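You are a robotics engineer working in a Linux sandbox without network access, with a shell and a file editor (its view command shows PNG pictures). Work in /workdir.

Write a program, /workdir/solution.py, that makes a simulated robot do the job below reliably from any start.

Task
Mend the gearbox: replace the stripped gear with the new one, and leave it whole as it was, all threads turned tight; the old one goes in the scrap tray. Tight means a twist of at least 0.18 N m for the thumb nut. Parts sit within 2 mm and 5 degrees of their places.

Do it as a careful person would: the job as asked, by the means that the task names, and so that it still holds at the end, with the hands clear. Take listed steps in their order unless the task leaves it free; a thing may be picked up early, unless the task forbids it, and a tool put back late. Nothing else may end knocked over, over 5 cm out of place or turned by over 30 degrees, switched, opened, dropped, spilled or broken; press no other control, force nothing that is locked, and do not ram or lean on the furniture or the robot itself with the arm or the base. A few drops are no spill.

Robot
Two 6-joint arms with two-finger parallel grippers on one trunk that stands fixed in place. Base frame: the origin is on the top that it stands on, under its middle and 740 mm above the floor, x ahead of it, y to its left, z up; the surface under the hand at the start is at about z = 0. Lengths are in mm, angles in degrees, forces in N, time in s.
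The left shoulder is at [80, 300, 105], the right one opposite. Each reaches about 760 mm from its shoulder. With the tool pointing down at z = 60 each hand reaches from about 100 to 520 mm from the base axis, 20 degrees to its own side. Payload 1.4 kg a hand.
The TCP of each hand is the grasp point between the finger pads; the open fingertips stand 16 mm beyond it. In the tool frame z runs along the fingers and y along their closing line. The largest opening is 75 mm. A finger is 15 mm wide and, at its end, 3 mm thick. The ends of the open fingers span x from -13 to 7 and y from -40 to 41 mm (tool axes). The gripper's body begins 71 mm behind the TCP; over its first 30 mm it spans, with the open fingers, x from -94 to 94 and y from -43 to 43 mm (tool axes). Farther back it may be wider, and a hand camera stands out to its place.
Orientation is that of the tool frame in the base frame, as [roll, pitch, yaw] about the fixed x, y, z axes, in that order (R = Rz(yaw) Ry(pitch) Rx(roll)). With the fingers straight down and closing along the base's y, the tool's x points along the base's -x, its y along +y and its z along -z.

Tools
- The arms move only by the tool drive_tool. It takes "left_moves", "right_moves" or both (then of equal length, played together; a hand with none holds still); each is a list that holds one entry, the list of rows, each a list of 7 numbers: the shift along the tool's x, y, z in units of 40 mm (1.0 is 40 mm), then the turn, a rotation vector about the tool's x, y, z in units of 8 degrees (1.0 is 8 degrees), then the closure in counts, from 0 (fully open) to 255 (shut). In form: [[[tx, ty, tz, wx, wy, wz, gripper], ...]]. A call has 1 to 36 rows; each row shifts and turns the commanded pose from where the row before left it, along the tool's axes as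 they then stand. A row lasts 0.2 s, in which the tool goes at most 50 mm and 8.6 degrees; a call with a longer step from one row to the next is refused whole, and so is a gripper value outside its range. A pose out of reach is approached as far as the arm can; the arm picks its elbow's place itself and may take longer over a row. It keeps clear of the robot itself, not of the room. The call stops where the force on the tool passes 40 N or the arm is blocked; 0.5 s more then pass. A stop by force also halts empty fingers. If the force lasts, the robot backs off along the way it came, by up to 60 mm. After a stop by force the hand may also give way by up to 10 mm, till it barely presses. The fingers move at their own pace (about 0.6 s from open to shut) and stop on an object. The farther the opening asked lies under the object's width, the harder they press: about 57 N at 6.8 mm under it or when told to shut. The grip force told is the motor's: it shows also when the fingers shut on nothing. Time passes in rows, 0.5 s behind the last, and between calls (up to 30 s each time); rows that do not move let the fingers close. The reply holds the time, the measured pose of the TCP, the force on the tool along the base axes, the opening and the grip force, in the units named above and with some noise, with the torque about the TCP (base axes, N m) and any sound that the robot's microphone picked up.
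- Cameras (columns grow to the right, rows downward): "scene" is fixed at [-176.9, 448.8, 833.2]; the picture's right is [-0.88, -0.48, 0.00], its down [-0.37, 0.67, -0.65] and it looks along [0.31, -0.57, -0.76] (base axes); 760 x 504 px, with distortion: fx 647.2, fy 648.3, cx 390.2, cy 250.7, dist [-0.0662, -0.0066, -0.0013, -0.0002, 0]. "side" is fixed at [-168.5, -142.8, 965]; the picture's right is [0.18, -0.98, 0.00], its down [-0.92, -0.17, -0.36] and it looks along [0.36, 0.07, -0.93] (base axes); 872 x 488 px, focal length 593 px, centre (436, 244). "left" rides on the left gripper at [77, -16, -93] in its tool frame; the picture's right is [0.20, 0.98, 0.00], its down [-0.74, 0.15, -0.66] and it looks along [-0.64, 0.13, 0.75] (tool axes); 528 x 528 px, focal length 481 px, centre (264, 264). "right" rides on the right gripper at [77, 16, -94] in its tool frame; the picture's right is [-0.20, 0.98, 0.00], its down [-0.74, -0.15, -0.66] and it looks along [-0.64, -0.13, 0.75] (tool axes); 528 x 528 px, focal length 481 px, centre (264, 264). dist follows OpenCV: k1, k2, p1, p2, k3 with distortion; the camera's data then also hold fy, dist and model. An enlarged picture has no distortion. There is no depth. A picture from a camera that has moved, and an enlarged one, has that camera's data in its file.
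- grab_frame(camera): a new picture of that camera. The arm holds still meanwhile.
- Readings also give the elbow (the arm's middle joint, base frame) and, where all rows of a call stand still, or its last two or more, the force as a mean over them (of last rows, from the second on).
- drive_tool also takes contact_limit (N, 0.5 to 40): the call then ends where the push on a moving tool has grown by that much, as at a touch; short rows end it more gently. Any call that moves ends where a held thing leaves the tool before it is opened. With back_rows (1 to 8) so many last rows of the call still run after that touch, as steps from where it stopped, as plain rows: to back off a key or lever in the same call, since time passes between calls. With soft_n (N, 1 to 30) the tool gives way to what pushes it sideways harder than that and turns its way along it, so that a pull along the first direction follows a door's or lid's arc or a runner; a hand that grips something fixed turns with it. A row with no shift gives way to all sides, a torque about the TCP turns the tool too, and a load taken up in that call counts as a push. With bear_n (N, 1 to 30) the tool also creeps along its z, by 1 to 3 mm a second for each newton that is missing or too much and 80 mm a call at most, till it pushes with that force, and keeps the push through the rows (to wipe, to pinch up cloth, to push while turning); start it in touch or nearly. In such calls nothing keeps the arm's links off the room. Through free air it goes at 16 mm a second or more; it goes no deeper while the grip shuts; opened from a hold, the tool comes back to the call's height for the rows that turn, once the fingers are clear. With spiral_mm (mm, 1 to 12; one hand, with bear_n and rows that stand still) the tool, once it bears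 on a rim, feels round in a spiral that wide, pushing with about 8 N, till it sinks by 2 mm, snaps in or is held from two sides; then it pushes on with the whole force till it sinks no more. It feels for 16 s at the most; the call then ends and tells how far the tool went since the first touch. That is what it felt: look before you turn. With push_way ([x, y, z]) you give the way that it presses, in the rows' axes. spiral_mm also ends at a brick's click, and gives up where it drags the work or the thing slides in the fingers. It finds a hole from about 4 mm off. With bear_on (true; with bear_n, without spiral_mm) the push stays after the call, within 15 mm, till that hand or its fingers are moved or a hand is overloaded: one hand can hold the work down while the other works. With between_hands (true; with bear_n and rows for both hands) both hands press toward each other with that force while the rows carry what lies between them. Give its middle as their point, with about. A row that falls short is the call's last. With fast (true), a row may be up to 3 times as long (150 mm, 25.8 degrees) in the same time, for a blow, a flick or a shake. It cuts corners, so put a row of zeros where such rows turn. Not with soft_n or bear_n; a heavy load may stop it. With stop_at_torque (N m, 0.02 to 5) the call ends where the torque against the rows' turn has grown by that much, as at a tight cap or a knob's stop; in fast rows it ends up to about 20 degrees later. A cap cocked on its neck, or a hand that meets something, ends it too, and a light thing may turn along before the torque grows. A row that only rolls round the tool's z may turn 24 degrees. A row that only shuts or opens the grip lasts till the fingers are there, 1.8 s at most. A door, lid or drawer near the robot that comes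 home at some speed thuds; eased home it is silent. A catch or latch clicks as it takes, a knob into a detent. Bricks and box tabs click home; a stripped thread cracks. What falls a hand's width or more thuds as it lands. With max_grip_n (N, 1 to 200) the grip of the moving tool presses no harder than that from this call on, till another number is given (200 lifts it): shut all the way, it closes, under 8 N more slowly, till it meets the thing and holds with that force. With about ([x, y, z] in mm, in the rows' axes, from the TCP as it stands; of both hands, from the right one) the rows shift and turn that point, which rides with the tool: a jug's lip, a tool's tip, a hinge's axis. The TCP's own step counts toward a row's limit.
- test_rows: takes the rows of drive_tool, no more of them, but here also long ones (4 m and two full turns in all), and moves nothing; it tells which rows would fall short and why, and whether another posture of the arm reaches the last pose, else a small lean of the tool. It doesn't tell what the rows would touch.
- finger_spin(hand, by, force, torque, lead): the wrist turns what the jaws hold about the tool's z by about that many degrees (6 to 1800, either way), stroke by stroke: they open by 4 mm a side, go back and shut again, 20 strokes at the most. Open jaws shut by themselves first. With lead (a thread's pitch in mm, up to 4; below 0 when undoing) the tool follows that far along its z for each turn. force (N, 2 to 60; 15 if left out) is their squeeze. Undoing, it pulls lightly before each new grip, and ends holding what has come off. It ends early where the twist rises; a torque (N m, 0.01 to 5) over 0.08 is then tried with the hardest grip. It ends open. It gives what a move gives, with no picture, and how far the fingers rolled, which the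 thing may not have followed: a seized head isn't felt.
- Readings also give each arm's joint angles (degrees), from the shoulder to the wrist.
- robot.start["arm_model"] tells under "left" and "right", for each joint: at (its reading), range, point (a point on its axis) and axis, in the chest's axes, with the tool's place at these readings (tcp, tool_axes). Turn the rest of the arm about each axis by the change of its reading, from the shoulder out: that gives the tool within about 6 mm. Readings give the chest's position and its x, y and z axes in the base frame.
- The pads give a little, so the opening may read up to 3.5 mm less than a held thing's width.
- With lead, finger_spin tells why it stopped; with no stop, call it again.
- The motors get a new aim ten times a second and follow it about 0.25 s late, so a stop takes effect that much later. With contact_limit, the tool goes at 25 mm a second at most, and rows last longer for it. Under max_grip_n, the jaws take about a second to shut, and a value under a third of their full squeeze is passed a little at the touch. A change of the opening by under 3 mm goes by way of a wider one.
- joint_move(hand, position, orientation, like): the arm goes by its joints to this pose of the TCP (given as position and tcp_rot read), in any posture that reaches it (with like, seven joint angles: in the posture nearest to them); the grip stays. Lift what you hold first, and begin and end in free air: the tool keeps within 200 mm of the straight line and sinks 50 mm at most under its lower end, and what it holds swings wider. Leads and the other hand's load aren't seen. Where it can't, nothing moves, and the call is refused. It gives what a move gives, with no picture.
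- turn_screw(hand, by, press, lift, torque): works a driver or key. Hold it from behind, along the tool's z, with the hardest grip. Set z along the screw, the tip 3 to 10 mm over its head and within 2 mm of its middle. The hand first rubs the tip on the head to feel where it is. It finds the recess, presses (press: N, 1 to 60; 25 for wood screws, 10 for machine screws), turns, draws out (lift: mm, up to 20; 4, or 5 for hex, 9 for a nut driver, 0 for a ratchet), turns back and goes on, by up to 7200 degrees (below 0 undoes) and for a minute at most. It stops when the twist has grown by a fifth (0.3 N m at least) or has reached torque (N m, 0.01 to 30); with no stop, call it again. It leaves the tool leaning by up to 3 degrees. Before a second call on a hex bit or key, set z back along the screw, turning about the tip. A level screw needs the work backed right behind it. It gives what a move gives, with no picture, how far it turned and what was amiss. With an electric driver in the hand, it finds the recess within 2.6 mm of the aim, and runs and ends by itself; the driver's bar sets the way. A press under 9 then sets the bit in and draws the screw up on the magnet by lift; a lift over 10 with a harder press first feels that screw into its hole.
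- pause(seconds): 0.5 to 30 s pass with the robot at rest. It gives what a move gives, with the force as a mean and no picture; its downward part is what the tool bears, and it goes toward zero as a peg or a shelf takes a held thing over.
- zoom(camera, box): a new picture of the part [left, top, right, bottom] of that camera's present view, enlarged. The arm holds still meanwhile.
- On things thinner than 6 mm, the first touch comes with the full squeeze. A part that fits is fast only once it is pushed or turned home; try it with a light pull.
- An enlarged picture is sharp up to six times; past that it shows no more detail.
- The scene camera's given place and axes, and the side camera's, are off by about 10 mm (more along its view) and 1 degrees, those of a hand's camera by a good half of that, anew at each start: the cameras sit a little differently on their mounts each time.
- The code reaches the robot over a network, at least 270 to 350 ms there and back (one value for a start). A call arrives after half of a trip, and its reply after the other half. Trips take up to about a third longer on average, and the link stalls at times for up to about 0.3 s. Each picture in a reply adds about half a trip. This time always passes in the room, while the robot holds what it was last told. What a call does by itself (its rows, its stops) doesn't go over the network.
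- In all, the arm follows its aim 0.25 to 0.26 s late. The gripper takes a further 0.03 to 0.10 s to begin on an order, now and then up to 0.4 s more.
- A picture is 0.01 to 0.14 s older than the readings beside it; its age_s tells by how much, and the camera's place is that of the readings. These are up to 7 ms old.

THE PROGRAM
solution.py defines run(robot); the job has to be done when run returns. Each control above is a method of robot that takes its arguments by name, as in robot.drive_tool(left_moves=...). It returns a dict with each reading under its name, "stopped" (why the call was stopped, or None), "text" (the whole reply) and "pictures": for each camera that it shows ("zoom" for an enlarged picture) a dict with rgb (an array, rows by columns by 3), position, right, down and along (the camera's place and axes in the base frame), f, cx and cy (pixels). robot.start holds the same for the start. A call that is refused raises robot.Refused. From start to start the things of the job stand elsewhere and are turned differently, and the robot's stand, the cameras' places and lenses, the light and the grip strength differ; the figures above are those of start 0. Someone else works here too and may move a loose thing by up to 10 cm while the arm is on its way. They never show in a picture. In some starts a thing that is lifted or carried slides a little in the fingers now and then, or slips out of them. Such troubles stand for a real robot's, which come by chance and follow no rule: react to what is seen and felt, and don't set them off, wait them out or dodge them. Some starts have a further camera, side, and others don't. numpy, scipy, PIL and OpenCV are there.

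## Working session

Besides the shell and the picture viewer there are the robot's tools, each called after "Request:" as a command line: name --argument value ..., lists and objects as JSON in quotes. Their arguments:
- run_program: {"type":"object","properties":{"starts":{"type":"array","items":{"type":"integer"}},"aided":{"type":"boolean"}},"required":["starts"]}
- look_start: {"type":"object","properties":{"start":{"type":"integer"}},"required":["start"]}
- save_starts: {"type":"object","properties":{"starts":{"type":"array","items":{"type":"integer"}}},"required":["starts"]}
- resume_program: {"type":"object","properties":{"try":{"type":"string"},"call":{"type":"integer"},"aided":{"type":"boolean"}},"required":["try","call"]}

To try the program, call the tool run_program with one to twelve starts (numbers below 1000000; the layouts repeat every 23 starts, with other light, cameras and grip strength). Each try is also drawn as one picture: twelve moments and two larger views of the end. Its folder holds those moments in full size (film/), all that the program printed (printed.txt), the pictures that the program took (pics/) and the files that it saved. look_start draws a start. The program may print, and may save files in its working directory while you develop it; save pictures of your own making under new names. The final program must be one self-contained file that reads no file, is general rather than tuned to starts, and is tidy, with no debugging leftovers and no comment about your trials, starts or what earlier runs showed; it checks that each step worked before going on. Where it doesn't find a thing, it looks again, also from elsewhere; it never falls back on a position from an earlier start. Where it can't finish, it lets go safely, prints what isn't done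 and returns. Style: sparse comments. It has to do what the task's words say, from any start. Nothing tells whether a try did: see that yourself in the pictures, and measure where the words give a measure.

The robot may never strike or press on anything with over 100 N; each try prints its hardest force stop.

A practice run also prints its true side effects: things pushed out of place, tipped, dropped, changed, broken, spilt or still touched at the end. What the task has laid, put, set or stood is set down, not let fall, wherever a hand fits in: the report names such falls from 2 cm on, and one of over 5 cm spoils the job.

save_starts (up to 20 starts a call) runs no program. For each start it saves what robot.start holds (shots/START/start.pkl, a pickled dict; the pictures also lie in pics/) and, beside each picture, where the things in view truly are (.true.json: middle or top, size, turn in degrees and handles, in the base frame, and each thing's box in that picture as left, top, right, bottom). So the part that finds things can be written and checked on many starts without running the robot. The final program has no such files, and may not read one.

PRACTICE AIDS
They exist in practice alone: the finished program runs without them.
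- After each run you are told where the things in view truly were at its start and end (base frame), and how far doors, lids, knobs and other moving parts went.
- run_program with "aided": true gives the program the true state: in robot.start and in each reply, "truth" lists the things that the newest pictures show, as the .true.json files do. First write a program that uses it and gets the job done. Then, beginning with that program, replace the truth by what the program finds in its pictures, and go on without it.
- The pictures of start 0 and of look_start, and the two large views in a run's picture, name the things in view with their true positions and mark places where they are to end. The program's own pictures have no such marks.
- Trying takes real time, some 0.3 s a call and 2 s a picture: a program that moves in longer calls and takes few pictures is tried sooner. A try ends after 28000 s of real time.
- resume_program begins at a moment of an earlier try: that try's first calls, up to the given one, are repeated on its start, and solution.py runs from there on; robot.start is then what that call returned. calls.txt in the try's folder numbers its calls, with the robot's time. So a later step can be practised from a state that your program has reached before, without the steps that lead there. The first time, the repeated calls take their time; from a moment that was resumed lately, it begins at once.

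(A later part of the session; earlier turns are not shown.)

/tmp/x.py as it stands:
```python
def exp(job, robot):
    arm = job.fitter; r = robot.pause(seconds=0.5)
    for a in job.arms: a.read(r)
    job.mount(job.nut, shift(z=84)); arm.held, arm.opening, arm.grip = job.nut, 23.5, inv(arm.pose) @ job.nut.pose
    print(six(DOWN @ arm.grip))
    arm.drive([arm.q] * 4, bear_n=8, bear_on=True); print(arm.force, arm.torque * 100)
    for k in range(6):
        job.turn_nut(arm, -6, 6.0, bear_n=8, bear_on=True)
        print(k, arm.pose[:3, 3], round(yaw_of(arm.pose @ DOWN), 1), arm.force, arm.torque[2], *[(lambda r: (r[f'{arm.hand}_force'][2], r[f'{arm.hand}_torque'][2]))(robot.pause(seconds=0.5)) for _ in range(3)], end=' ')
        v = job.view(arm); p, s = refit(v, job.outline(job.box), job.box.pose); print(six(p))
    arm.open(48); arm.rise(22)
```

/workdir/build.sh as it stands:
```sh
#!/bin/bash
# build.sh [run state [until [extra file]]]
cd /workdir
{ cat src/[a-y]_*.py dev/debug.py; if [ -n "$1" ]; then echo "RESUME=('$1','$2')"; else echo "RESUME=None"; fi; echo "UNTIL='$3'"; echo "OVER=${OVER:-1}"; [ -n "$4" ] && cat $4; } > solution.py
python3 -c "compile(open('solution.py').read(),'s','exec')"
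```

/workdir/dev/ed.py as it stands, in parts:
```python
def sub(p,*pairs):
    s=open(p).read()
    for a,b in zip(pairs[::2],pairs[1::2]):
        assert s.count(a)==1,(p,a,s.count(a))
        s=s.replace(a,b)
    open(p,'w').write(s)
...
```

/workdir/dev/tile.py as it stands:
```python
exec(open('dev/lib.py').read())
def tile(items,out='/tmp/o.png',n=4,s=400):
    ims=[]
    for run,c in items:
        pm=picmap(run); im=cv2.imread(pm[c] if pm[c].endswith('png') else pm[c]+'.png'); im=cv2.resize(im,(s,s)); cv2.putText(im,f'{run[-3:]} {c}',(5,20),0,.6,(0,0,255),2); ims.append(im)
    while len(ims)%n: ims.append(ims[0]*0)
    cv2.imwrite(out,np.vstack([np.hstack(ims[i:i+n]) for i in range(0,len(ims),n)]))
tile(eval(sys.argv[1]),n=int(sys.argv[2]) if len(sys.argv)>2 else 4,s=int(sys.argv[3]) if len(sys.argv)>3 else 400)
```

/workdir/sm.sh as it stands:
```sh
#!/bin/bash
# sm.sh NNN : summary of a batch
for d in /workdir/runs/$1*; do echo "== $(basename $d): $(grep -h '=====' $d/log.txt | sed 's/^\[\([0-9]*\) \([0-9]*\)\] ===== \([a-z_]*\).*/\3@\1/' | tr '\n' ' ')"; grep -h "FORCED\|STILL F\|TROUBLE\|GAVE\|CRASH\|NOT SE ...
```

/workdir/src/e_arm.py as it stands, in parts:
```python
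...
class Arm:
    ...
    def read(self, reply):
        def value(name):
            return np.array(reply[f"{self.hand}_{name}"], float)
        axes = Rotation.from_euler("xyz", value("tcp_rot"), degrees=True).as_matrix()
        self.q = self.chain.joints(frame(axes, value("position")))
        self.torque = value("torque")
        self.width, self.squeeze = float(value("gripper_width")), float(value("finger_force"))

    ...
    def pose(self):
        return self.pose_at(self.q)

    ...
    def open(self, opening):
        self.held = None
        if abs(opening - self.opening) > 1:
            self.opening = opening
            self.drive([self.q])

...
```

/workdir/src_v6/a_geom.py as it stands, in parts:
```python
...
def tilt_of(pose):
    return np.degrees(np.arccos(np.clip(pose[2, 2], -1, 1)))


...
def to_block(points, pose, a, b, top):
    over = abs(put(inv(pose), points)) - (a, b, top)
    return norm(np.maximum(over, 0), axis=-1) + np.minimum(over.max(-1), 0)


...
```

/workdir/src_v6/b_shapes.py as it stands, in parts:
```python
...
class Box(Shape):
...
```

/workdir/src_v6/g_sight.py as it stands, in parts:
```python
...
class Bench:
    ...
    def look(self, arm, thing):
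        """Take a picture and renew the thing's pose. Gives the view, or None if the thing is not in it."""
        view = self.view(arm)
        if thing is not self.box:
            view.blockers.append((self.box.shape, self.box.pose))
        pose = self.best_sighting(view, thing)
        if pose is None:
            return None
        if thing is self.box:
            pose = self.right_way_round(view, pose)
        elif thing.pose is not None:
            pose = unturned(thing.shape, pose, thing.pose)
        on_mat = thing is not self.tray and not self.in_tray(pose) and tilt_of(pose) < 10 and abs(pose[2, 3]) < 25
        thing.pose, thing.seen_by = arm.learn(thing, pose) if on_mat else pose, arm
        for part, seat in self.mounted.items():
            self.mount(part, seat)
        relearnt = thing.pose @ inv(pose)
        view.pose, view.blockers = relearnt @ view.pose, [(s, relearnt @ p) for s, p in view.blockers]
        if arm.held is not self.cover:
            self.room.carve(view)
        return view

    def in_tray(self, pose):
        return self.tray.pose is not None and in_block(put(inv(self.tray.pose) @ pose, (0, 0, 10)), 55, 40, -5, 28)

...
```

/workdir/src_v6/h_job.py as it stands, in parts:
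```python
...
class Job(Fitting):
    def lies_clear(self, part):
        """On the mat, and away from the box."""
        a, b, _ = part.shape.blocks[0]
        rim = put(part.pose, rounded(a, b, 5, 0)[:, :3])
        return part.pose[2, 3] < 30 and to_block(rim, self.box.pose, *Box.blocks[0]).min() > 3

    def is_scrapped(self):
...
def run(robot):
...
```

View /tmp/o.png

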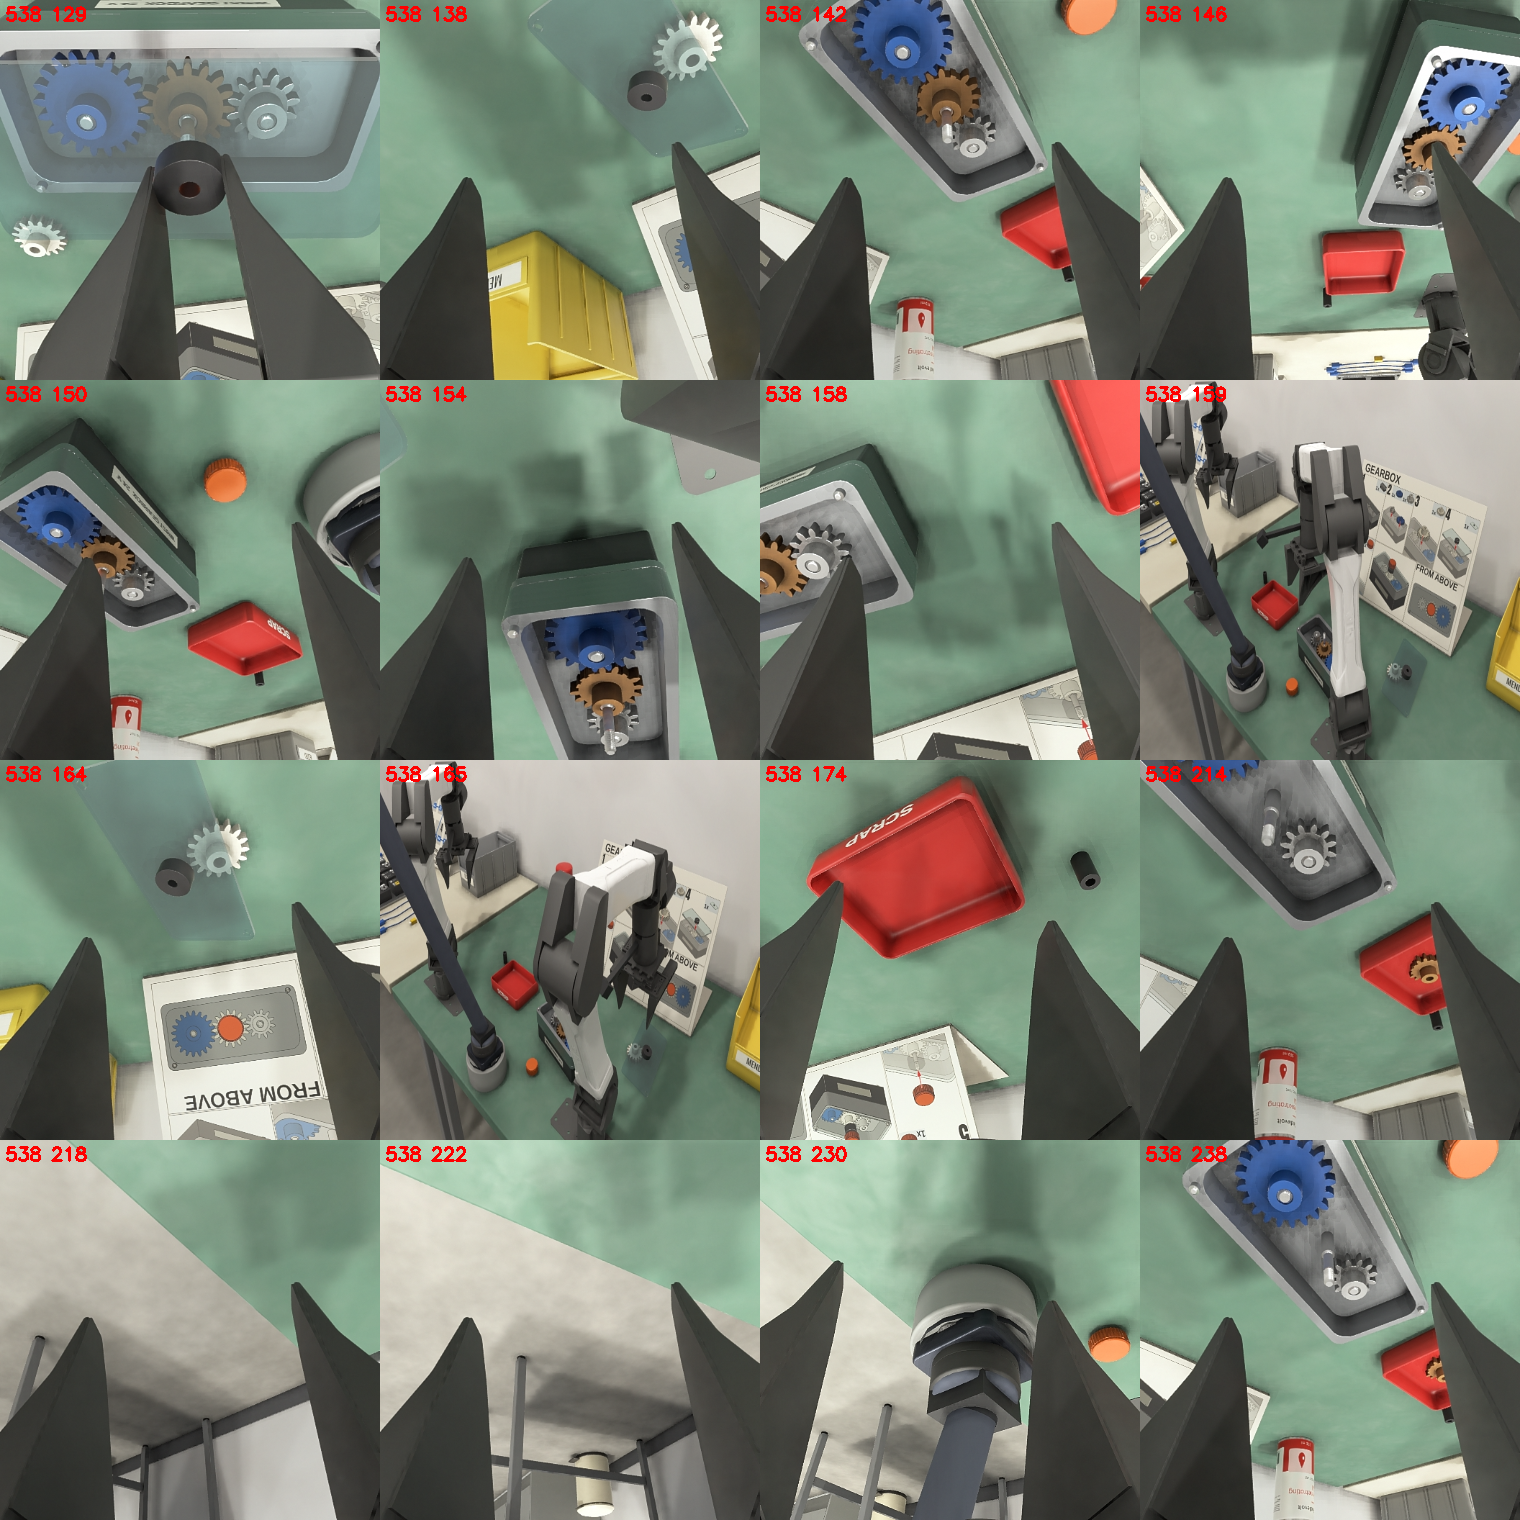

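```bash
cd /workdir && python3 dev/tile.py "[('042_start538',c) for c in (254,259,261,267,269,275,277,283,285,291,293,298,303,305,311,315)]" 4 340
```

```text
(no output)
```

View /tmp/o.png

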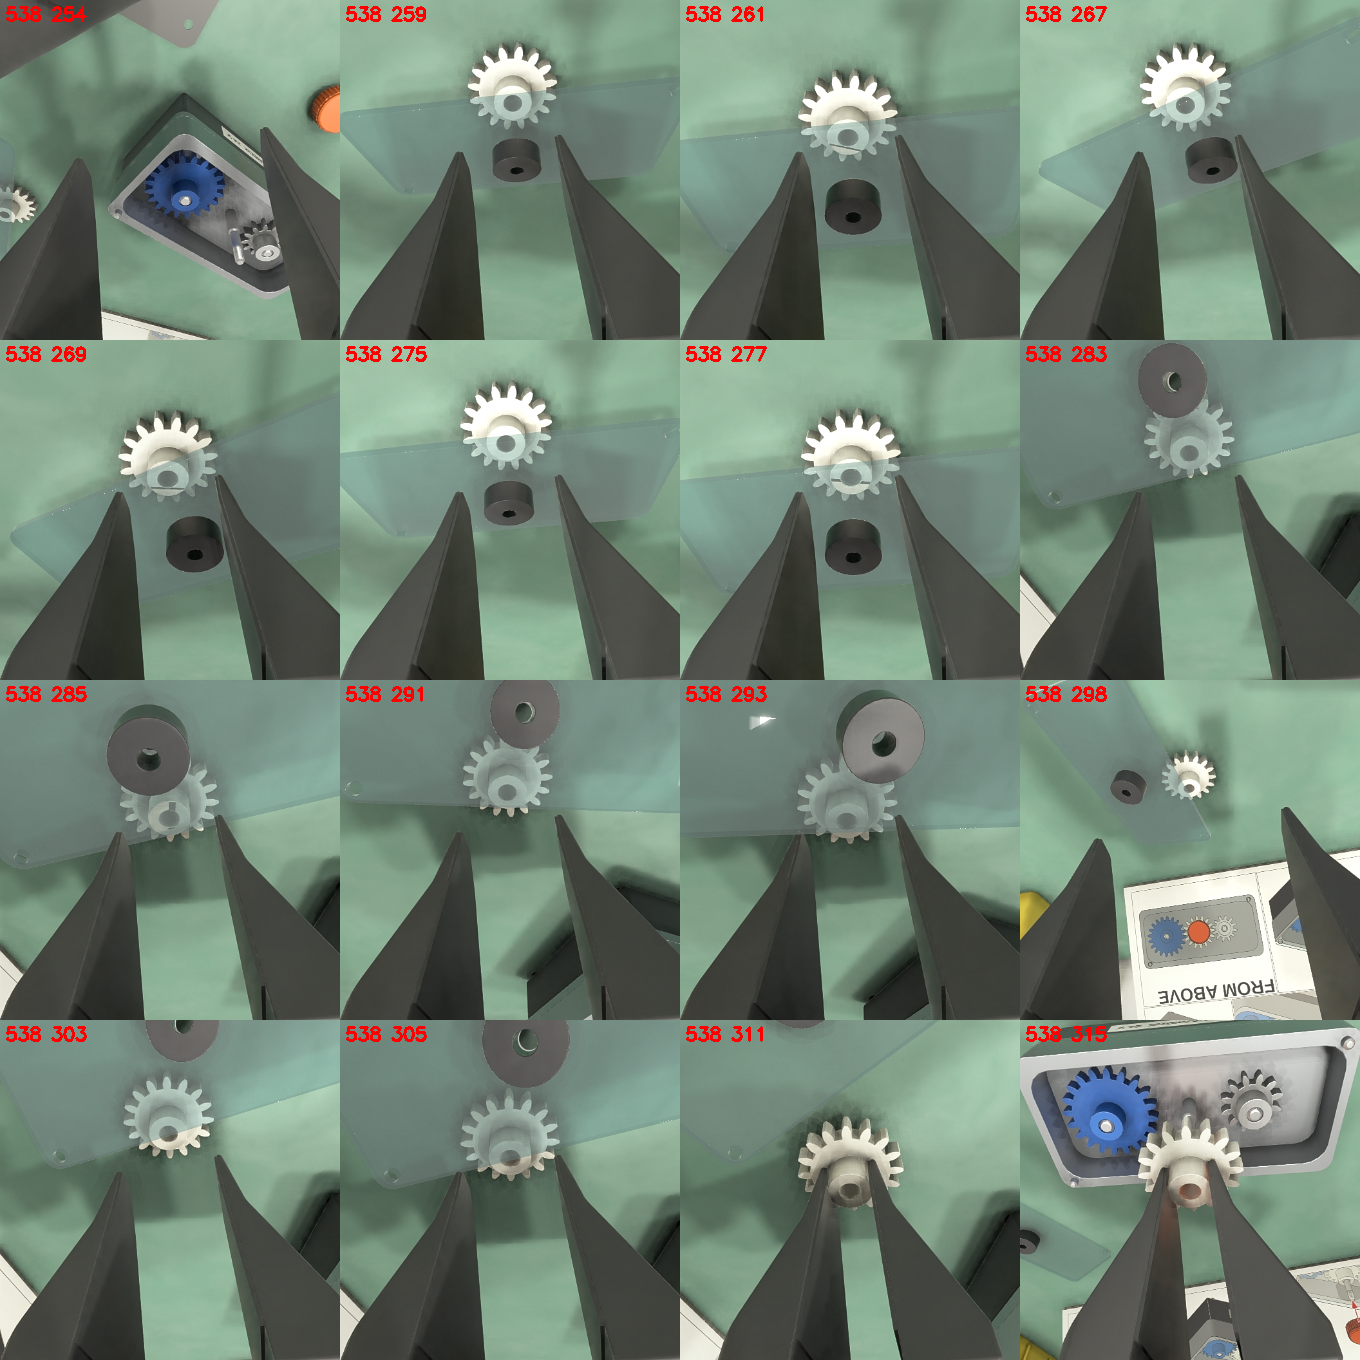

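```bash
cd /workdir && cat src/b_shapes.py | sed -n 45,181p; sed -n 20,122p src/a_geom.py
```

```text
    return np.c_[put(pose, edges[:, :3]), edges[:, 3:] @ pose[:3, :3].T]


class Shape:
    middle = 0.0    # height of the point that a fit turns about
    faint = 5.0     # the slope of brightness that counts as half an edge
    detail = 1.0    # step of the coarse search
    period = 360.0  # turn after which it looks the same; 0 for a round thing
    rough = 1.0     # how inexact a fit is, compared with the box's
    blocks = ()     # half length, half width and height of the room that it takes
    hub = None      # its round part, unless it is round as a whole
    leans = range(-40, 49, 8)  # angles to its axis at which it can be gripped


class Group(Shape):
    """Shapes that are fixed to the first one."""

    def __init__(self, first, *others):
        self.members = [(first, np.eye(4)), *others]
        self.middle, self.faint, self.detail = first.middle, first.faint, first.detail

    def edges(self, eye):
        return np.vstack([carried(pose, shape.edges(put(inv(pose), eye))) for shape, pose in self.members])

    def inside(self, p):
        return np.any([shape.inside(put(inv(pose), p)) for shape, pose in self.members], axis=0)


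class Fingers(Shape):
    def __init__(self, opening):
        self.opening = opening

    def inside(self, p):
        x, out, z = p[..., 0], abs(p[..., 1]) - self.opening / 2, p[..., 2]
        thick = np.maximum(6.0 - 0.18 * z, 3.2 - 0.42 * z)
        return (z < 16.8) & (x < 7) & (x > 0.9 * z - 20.5) & (out > -1.2) & (out < thick)


class FingerOutline(Fingers):
    detail = 0.8

    def edges(self, eye):
        one = np.vstack([polyline([(6.26, 19, -40), (6.21, 7.39, -12)], 1.9),
                         polyline([(5.99, 6.11, -5), (6.08, 2.68, 14)], 1.0),
                         polyline([(6.15, 2.2, 15.62), (6.15, 1.2, 15.62)], 0.33),
                         polyline([(2.5, -0.27, 15.95), (-4.5, -0.27, 15.95)], 0.7),
                         polyline([(-6.71, -0.69, 14), (-46.5, 1.57, -30)], 1.65)])
        one[:, 1] += self.opening / 2
        return np.vstack([one, one * (1, -1, 1, 1, -1, 1)])

    def inside(self, p):
        return np.zeros(p.shape[:-1], bool)


class Hub(Shape):
    middle, faint, period = 12.0, 2.0, 0.0

    def __init__(self, radius, bore, low, high):
        self.radius, self.low, self.high = radius, low, high
        self.rims = np.vstack([circle(radius, high, 48), circle(radius, low, 48), circle(bore, high, 16)])

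    def edges(self, eye):
        return np.vstack([self.rims, flanks(eye, self.radius, self.low + 1, self.high - 1)])

    def inside(self, p):
        return in_cylinder(p, self.radius - 0.2, self.low + 0.1, self.high - 0.3)


class Gear(Shape):
    middle, faint, detail, rough = 10.0, 4.0, 0.7, 4.0
    blocks, grip_height, grip_width = [(21, 21, 20)], 26.0, 18.0
    hub = Hub(8.95, 4.35, 8, 20)

    def __init__(self, teeth):
        self.period, self.radius = 360 / teeth, 1.25 * teeth + 2.5
        tip = self.radius
        side = polyline([(tip - 5.55, 1.75, 8), (tip - 2.95, 2, 8), (tip, 0.78, 8)], 1.45)
        tooth = np.vstack([side, side * (1, -1, 1, 1, -1, 1), (tip, 0, 8, 0, 1, 0)])
        self.outline = np.vstack([*(carried(turn(z=k * self.period), tooth) for k in range(teeth)),
                                  circle(tip - 5.55, 8, teeth), circle(8.95, 20, 32), circle(4.35, 20, 16)])

    def edges(self, eye):
        return np.vstack([self.outline, flanks(eye, 8.95, 9, 19)])

    def inside(self, p):
        return in_cylinder(p, self.radius - 1.5, 0, 7.8) | in_cylinder(p, 8.7, 0, 19.6)


class Nut(Shape):
    middle, period, rough = 14.0, 0.0, 10.0
    blocks, grip_height, grip_width = [(15, 15, 18)], 20.0, 32.0
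    leans = (-149, *range(-104, 105, 8), 142)

    def edges(self, eye):
        band, facing = [circle(15.7, 5.8, 48), flanks(eye, 15.83, 7, 16)], eye[2] / norm(eye)
        crown = [circle(15.58, 16.8, 48), circle(15.15, 17.8, 48), circle(14.22, 18.9, 48)]
        if facing > 0.3:
            return np.vstack(band + crown)
        collar = [circle(7.85, 0.5, 32), circle(3.4, 0.5, 16), flanks(eye, 7.85, 0.5, 5.5, 1)]
        return np.vstack([*band, *collar, crown[np.searchsorted((-0.6, -0.35), facing)]])

    def inside(self, p):
        return in_cylinder(p, 15.3, 5.9, 17.3) | in_cylinder(p, 7.6, 0.6, 6)


class Cover(Shape):
    middle, faint, period, rough = 10.0, 2.0, 180.0, 2.0
    blocks, grip_height, grip_width = [(82, 40, 4), (12, 12, 16)], 21.5, 26.0
    hub = Hub(13, 3.6, 4, 16)

    def edges(self, eye):
        return np.vstack([rounded(82, 40, 8, 4), rounded(82, 40, 8, 0), self.hub.edges(eye)])

    def inside(self, p):
        return self.hub.inside(p)


class Box(Shape):
    middle, detail = 68.0, 1.5
    blocks, stud = [(82, 40, 74), (3, 3, 91)], 91.0
    neighbours = ((12, -35.5), (20, 45.5))  # teeth and x of the gears that stay

    def edges(self, eye):
        return np.vstack([rounded(82, 40, 8.1, 68), rounded(77.26, 33.19, 12.5, 68),
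                          rounded(77.26, 33.19, 12.5, 46.2, 8), flanks(eye, 2.9, 70, 89),
                          *(circle(8.95, 65.9, 24, x) for _, x in self.neighbours)])

    def inside(self, p):
        walls = in_block(p, 79, 39, 0, 67.7) & ~in_block(p, 78, 33.8, 45, 70)
        hubs = [in_cylinder(p, 8.6, 0, 65.5, x) | in_cylinder(p, 1.25 * n, 0, 53.5, x) for n, x in self.neighbours]
        return walls | hubs[0] | hubs[1]


class Tray(Shape):
    period, blocks, floor = 180.0, [(65, 50, 30)], 4.0


TIGHT = 0.18  # N m


class Trouble(Exception):
    """A step did not work."""


class OutOfReach(Trouble):
    """The arm finds no way to a place."""


class Bumped(Trouble):
    """The arm met something where the way seemed free."""


class Moved(Trouble):
    """A thing is no longer where it was."""


class Missing(Trouble):
    """A thing was not found anywhere on the bench."""


class Slipped(Trouble):
    """A part is no longer in the fingers, or where it was put."""

    def __init__(self, part, message):
        super().__init__(message)
        self.part = part


# ---------------------------------------------------------------- poses

def frame(axes=np.eye(3), at=(0, 0, 0)):
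    pose = np.eye(4)
    pose[:3, :3], pose[:3, 3] = axes, at
    return pose


def shift(x=0.0, y=0.0, z=0.0):
    return frame(at=(x, y, z))


def turn(x=0.0, y=0.0, z=0.0):
    return frame(cv2.Rodrigues(np.radians([float(x), y, z]))[0])


def twist(pose):
    """The shift and the rotation vector of a pose."""
    return np.r_[pose[:3, 3], Rotation.from_matrix(pose[:3, :3]).as_rotvec(degrees=True)]


def untwist(six):
    return shift(*six[:3]) @ turn(*six[3:])


def put(pose, points):
    return np.asarray(points, float) @ pose[:3, :3].T + pose[:3, 3]


def blend(a, b, share):
    return a @ untwist(share * twist(inv(a) @ b))


def wrap(angle, period=360.0):
    return (angle + period / 2) % period - period / 2


def bearing(vector):
    return np.degrees(np.arctan2(vector[1], vector[0]))


def yaw_of(pose):
    return bearing((pose[0, 0] + pose[1, 1], pose[1, 0] - pose[0, 1]))


def tilt_of(pose):
    return np.degrees(np.arccos(np.clip(pose[2, 2], -1, 1)))


def flat(x, y, yaw=0.0, z=0.0):
    return shift(x, y, z) @ turn(z=yaw)


def upright(pose):
    """The pose without its yaw."""
    return pose @ turn(z=-yaw_of(pose))


def to_segment(points, a, b):
    along = np.subtract(b, a)
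    share = np.clip((points - a) @ along / (along @ along), 0, 1)
    return norm(points - a - share[:, None] * along, axis=1)


def to_block(points, pose, a, b, top):
    over = abs(put(inv(pose), points)) - (a, b, top)
    return norm(np.maximum(over, 0), axis=-1) + np.minimum(over.max(-1), 0)


DOWN = turn(y=180)
```

```bash
cd /workdir && python3 - <<'E'
import subprocess
L=[l.split() for l in open('runs/042_start534/calls.txt')]
g=[int(l[0]) for l in L if l[3]=='grab_frame']
print(len(g), [int(l[0]) for l in L if l[3]=='pause'])
sel=[c for c in g if 110<c<500]
sel=sel[::max(1,len(sel)//36)][:42]
subprocess.run(['python3','dev/tile.py',str([('042_start534',c) for c in sel]),'7','220'])
E
```

```text
92 [572, 573, 575, 576, 578, 579, 581, 582, 584, 585]
```

View /tmp/o.png

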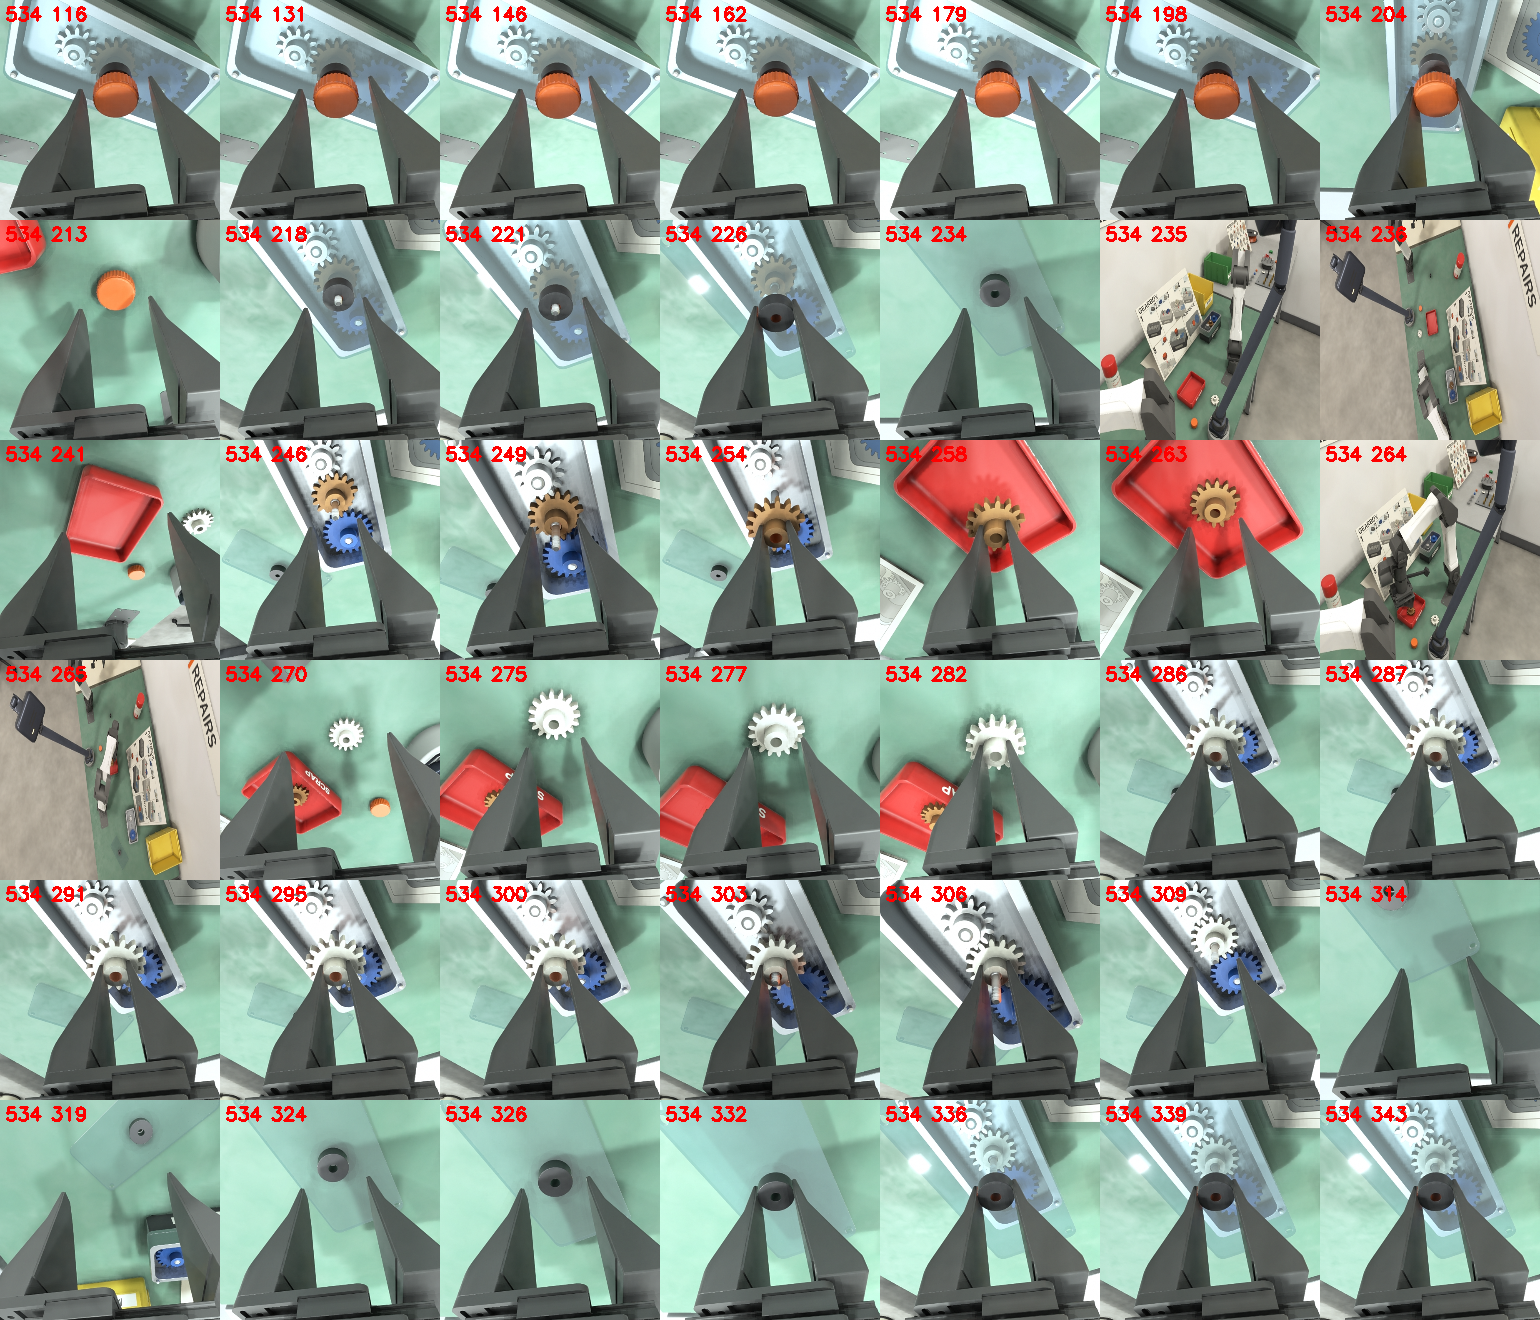

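```bash
cd /workdir && python3 - <<'E'
exec(open('dev/ed.py').read())
sub('src/h_job.py',
'''        """On the mat, and away from the box."""
''','''        """On the mat, away from the box, and not covering anything."""
''',
'''        return part.pose[2, 3] < 30 and to_block(rim, self.box.pose, *Box.blocks[0]).min() > 3
''','''        low = rim[:, 2].max() < 11 if part is self.cover else part.pose[2, 3] < 30
        return low and to_block(rim, self.box.pose, *Box.blocks[0]).min() > 3
''')
sub('src/g_sight.py',
'''        on_mat = thing is not self.tray and not self.in_tray(pose) and tilt_of(pose) < 10 and abs(pose[2, 3]) < 25
''','''        # What has fallen may rest on something else, which a well-taught arm can tell.
        level = max(tilt_of(pose), abs(pose[2, 3]) / 2.5) < (4.5 if thing.fallen and arm is self.fitter else 10)
        on_mat = level and thing is not self.tray and not self.in_tray(pose)
''')
E
sed -n 1,44p src/b_shapes.py; OVER=0 ./build.sh
```

```text
# ---------------------------------------------------------------- shapes
# A shape gives samples of its edges (point and tangent) and tells which points are inside it.

def polyline(corners, spacing):
    corners = np.array(corners, float)
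    samples = []
    for a, b in zip(corners, corners[1:]):
        count = max(1, round(norm(b - a) / spacing))
        points = a + (np.arange(count)[:, None] + 0.5) / count * (b - a)
        samples.append(np.c_[points, np.tile((b - a) / norm(b - a), (count, 1))])
    return np.vstack(samples)


def circle(radius, z, count, x=0.0, y=0.0):
    angle = (np.arange(count) + 0.5) * 2 * np.pi / count
    c, s = np.cos(angle), np.sin(angle)
    return np.c_[x + radius * c, y + radius * s, 0 * c + z, -s, c, 0 * c]


def flanks(eye, radius, low, high, spacing=1.5):
    """The two outlines of an upright cylinder."""
    half = np.arccos(min(1.0, radius / (norm(eye[:2]) + 1e-9)))
    angles = np.arctan2(eye[1], eye[0]) + np.array([half, -half])
    return np.vstack([polyline([(x, y, low), (x, y, high)], spacing)
                      for x, y in radius * np.c_[np.cos(angles), np.sin(angles)]])


def rounded(a, b, radius, z, spacing=3.0):
    corners = circle(radius, z, 20)
    corners[:, :2] += np.sign(corners[:, :2]) * (a - radius, b - radius)
    long = [polyline([(radius - a, y, z), (a - radius, y, z)], spacing) for y in (b, -b)]
    short = [polyline([(x, radius - b, z), (x, b - radius, z)], spacing) for x in (a, -a)]
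    return np.vstack([corners, *long, *short])


def in_cylinder(p, radius, low, high, x=0.0):
    return ((p[..., 0] - x) ** 2 + p[..., 1] ** 2 < radius ** 2) & (p[..., 2] > low) & (p[..., 2] < high)


def in_block(p, a, b, low, high):
    return (abs(p[..., 0]) < a) & (abs(p[..., 1]) < b) & (p[..., 2] > low) & (p[..., 2] < high)


def carried(pose, edges):
```

Request:
run_program --starts '[538]'

```text
start 538: the program ran to its end; ended at 612 s after 374 calls; force stops 0; side effects: none; picture: runs/043_start538/film.png
truly, at the start (base frame, mm): wrist gearbox middle [171.0, -123.0, 46.0], turned -101.0 degrees; steel pinion middle [178.0, -89.0, 56.0], turned -86.0 degrees; output gear middle [162.0, -168.0, 56.0], turned -92.0 degrees; new gear middle [288.0, -278.0, 10.0], turned -74.0 degrees; clear cover middle [171.0, -123.0, 76.0], turned -101.0 degrees; thumb nut middle [171.0, -123.0, 93.0], turned -101.0 degrees; stripped gear middle [171.0, -123.0, 56.0], turned -101.0 degrees; scrap tray top [210.0, 130.0, 4.0], turned -90.0 degrees; lid middle [525.0, 190.0, 153.0], turned -80.0 degrees; penetrating oil can middle [525.0, 190.0, 81.0], turned -80.0 degrees; leaflet middle [520.0, -168.0, 133.0], turned -89.0 degrees; spacer sleeve middle [260.0, 240.0, 15.0], turned -80.0 degrees; scrap tray middle [210.0, 130.0, 15.0], turned -90.0 degrees; parts bin middle [525.0, -560.0, 63.0], turned -90.0 degrees; parts bin middle [525.0, 680.0, 63.0], turned -93.0 degrees
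truly, at the end (base frame, mm): wrist gearbox middle [171.0, -123.0, 46.0], turned -101.0 degrees; steel pinion middle [178.0, -89.0, 56.0], turned -86.0 degrees; output gear middle [162.0, -168.0, 56.0], turned -92.0 degrees; new gear middle [171.0, -124.0, 56.0], turned 11.0 degrees; clear cover middle [171.0, -124.0, 76.0], turned -101.0 degrees; thumb nut middle [171.0, -123.0, 93.0], turned -43.0 degrees; stripped gear middle [213.0, 131.0, 14.0], turned -88.0 degrees; scrap tray top [210.0, 130.0, 4.0], turned -90.0 degrees; spacer sleeve middle [260.0, 240.0, 15.0], turned -80.0 degrees; scrap tray middle [210.0, 130.0, 15.0], turned -90.0 degrees; parts bin middle [525.0, -560.0, 63.0], turned -90.0 degrees; lid middle [525.0, 190.0, 153.0], turned -80.0 degrees; penetrating oil can middle [525.0, 190.0, 81.0], turned -80.0 degrees; leaflet middle [520.0, -168.0, 133.0], turned -89.0 degrees; parts bin middle [525.0, 680.0, 63.0], turned -93.0 degrees
```

```bash
cd /workdir && ./sm.sh 043 30; grep -n "look r cover\|not there\|not real" runs/043_start538/log.txt | sed 's/ err \[[^]]*\]//' | cut -c1-150 | head -50
```

```text
== 043_start538: survey@0 remove_nut@22 remove_cover@115 scrap_old_gear@135 fit_new_gear@177 fit_cover@208 fit_nut@234 check_box@363 check_tray@369 clear_hands@374 end@374 
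   T0.18 T0.19 T0.267 T0.283 
159:[135 221] look r cover [ 281.6 -389.5   -0.2    0.4    0.9  179.7] 0.87 cpu 0.0
251:[213 324] look r cover [ 281.7 -389.2   -0.6    0.5    1.1  179.7] 0.88 cpu 0.0
254:[215 325] look r cover [ 281.8 -388.9   -0.6    0.4    1.1  179.6] 0.84 cpu 0.2
```

```bash
cd /workdir && echo "LOST=('cover',290,-290,0)" > /tmp/x.py && OVER=0 ./build.sh 043_start538 remove_cover fit_nut /tmp/x.py
```

```text
(no output)
```

Request:
resume_program --try "042_start538" --call 133

```text
start 538: the program ran to its end; ended at 400 s after 129 calls; force stops 0; side effects: none; picture: runs/044_start538/film.png
truly, at the start (base frame, mm): wrist gearbox middle [171.0, -123.0, 46.0], turned -101.0 degrees; steel pinion middle [178.0, -89.0, 56.0], turned -86.0 degrees; output gear middle [162.0, -168.0, 56.0], turned -92.0 degrees; new gear middle [288.0, -278.0, 10.0], turned -74.0 degrees; clear cover middle [171.0, -123.0, 76.0], turned -101.0 degrees; thumb nut middle [171.0, -123.0, 93.0], turned -101.0 degrees; stripped gear middle [171.0, -123.0, 56.0], turned -101.0 degrees; scrap tray top [210.0, 130.0, 4.0], turned -90.0 degrees; lid middle [525.0, 190.0, 153.0], turned -80.0 degrees; penetrating oil can middle [525.0, 190.0, 81.0], turned -80.0 degrees; leaflet middle [520.0, -168.0, 133.0], turned -89.0 degrees; spacer sleeve middle [260.0, 240.0, 15.0], turned -80.0 degrees; scrap tray middle [210.0, 130.0, 15.0], turned -90.0 degrees; parts bin middle [525.0, -560.0, 63.0], turned -90.0 degrees; parts bin middle [525.0, 680.0, 63.0], turned -93.0 degrees
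truly, at the end (base frame, mm): wrist gearbox middle [171.0, -123.0, 46.0], turned -102.0 degrees; steel pinion middle [178.0, -88.0, 56.0], turned -86.0 degrees; output gear middle [162.0, -168.0, 56.0], turned -93.0 degrees; new gear middle [171.0, -123.0, 56.0], turned 11.0 degrees; clear cover middle [171.0, -123.0, 76.0], turned 79.0 degrees; thumb nut middle [77.0, -90.0, 9.0], turned 99.0 degrees; stripped gear middle [210.0, 133.0, 14.0], turned -90.0 degrees; scrap tray top [210.0, 130.0, 4.0], turned -90.0 degrees; spacer sleeve middle [260.0, 240.0, 15.0], turned -80.0 degrees; scrap tray middle [210.0, 130.0, 15.0], turned -90.0 degrees; leaflet middle [520.0, -168.0, 133.0], turned -89.0 degrees; lid middle [525.0, 190.0, 153.0], turned -80.0 degrees; penetrating oil can middle [525.0, 190.0, 81.0], turned -80.0 degrees; parts bin middle [525.0, 680.0, 63.0], turned -93.0 degrees
```

```bash
cd /workdir && ./sm.sh 044 30; grep -n "look r cover\|look r new\|not there\|not real\|grip cover" runs/044*/log.txt | sed 's/ err \[[^]]*\]//' | cut -c1-150 | head -70
```

```text
== 044_start538: remove_cover@116 scrap_old_gear@141 fit_new_gear@182 fit_cover@214 fit_nut@244 
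   W80.3 W80.2 
7:[121 227] look r cover [ 295.1 -310.5   12.4    2.8  -17.7    9.2] 0.78 cpu 0.8
12:[126 234] look r cover [ 291.8 -308.4   12.6    3.5  -17.5    8.9] 0.85 cpu 0.2
15:[128 236] look r cover [ 292.1 -307.6   12.2    3.6  -17.3    9.1] 0.84 cpu 0.2
21:[133 243] grip cover [  0.6  -0.2 -22.1  -1.3  -0.1  90.1]
30:[141 253] look r cover [ 239.5 -430.1    0.6    0.5    0.9   60.1] 0.89 cpu 0.1
82:[189 321] look r new gear [ 291.5 -276.5   -1.    -0.     0.4   17.4] 0.88 cpu 0.1
87:[194 327] look r new gear [ 290.3 -277.2   -1.4    0.2    0.7   17.2] 0.91 cpu 0.1
90:[196 329] look r new gear [ 290.5 -276.1   -1.4    0.1    0.6   17.5] 0.9 cpu 0.1
122:[219 360] look r cover [ 239.5 -430.8    0.1    0.5    1.    60. ] 0.86 cpu 0.1
125:[221 362] look r cover [ 239.8 -430.     0.     0.4    0.9   60. ] 0.88 cpu 0.1
130:[225 367] grip cover [  0.3  -0.3 -21.8  -0.5   0.4 101.2]
134:[229 375] grip cover [  0.3  -0.3 -21.9  -0.4   0.4 101.3]
140:[233 379] grip cover [  0.3  -0.3 -21.9  -0.4   0.4 101.4]
143:[235 383] grip cover [  0.4  -0.4 -22.   -0.4   0.4 101.3]
148:[238 389] grip cover [  0.4  -0.4 -22.   -0.4   0.4 101.3]
153:[241 396] grip cover [  0.2  -0.3 -21.9  -0.2   0.1 101.4]
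```

```bash
cd /workdir && grep -n "hints\|look . new" runs/041_start530/log.txt | sed 's/ err \[[^]]*\]//' | cut -c1-170; OVER=0 ./build.sh
```

```text
6:[6 6] hints gearbox [ 300. -160.] [ 319. -142.] [ 300. -160.] [387.  61.] [ 319. -143.] [387.  62.]
268:[221 331] hints scrap tray [218. 178.] [218. 178.] [218. 179.] [241. 193.] [208. 127.] [241. 193.]
343:[288 420] hints new gear [ 140. -150.] [ 144. -159.] [ 140. -150.] [ 140. -150.] [ 144. -159.] [ 144. -159.]
353:[296 431] look r new gear NOT SEEN 0.79 cpu 0.5
358:[300 436] look r new gear NOT SEEN 0.46 cpu 0.4
364:[304 439] look r new gear NOT SEEN 0.55 cpu 0.7
369:[308 442] look r new gear NOT SEEN 0.39 cpu 0.3
373:[312 447] look r new gear [ 136.6 -148.2    1.8    0.1   -0.    10.9] 0.8 cpu 0.3
378:[317 453] look r new gear [ 136.  -148.7    0.9   -0.1   -0.3   11.1] 0.92 cpu 0.0
381:[319 455] look r new gear [ 136.  -148.3    0.8    0.1   -0.3   10.9] 0.89 cpu 0.0
```

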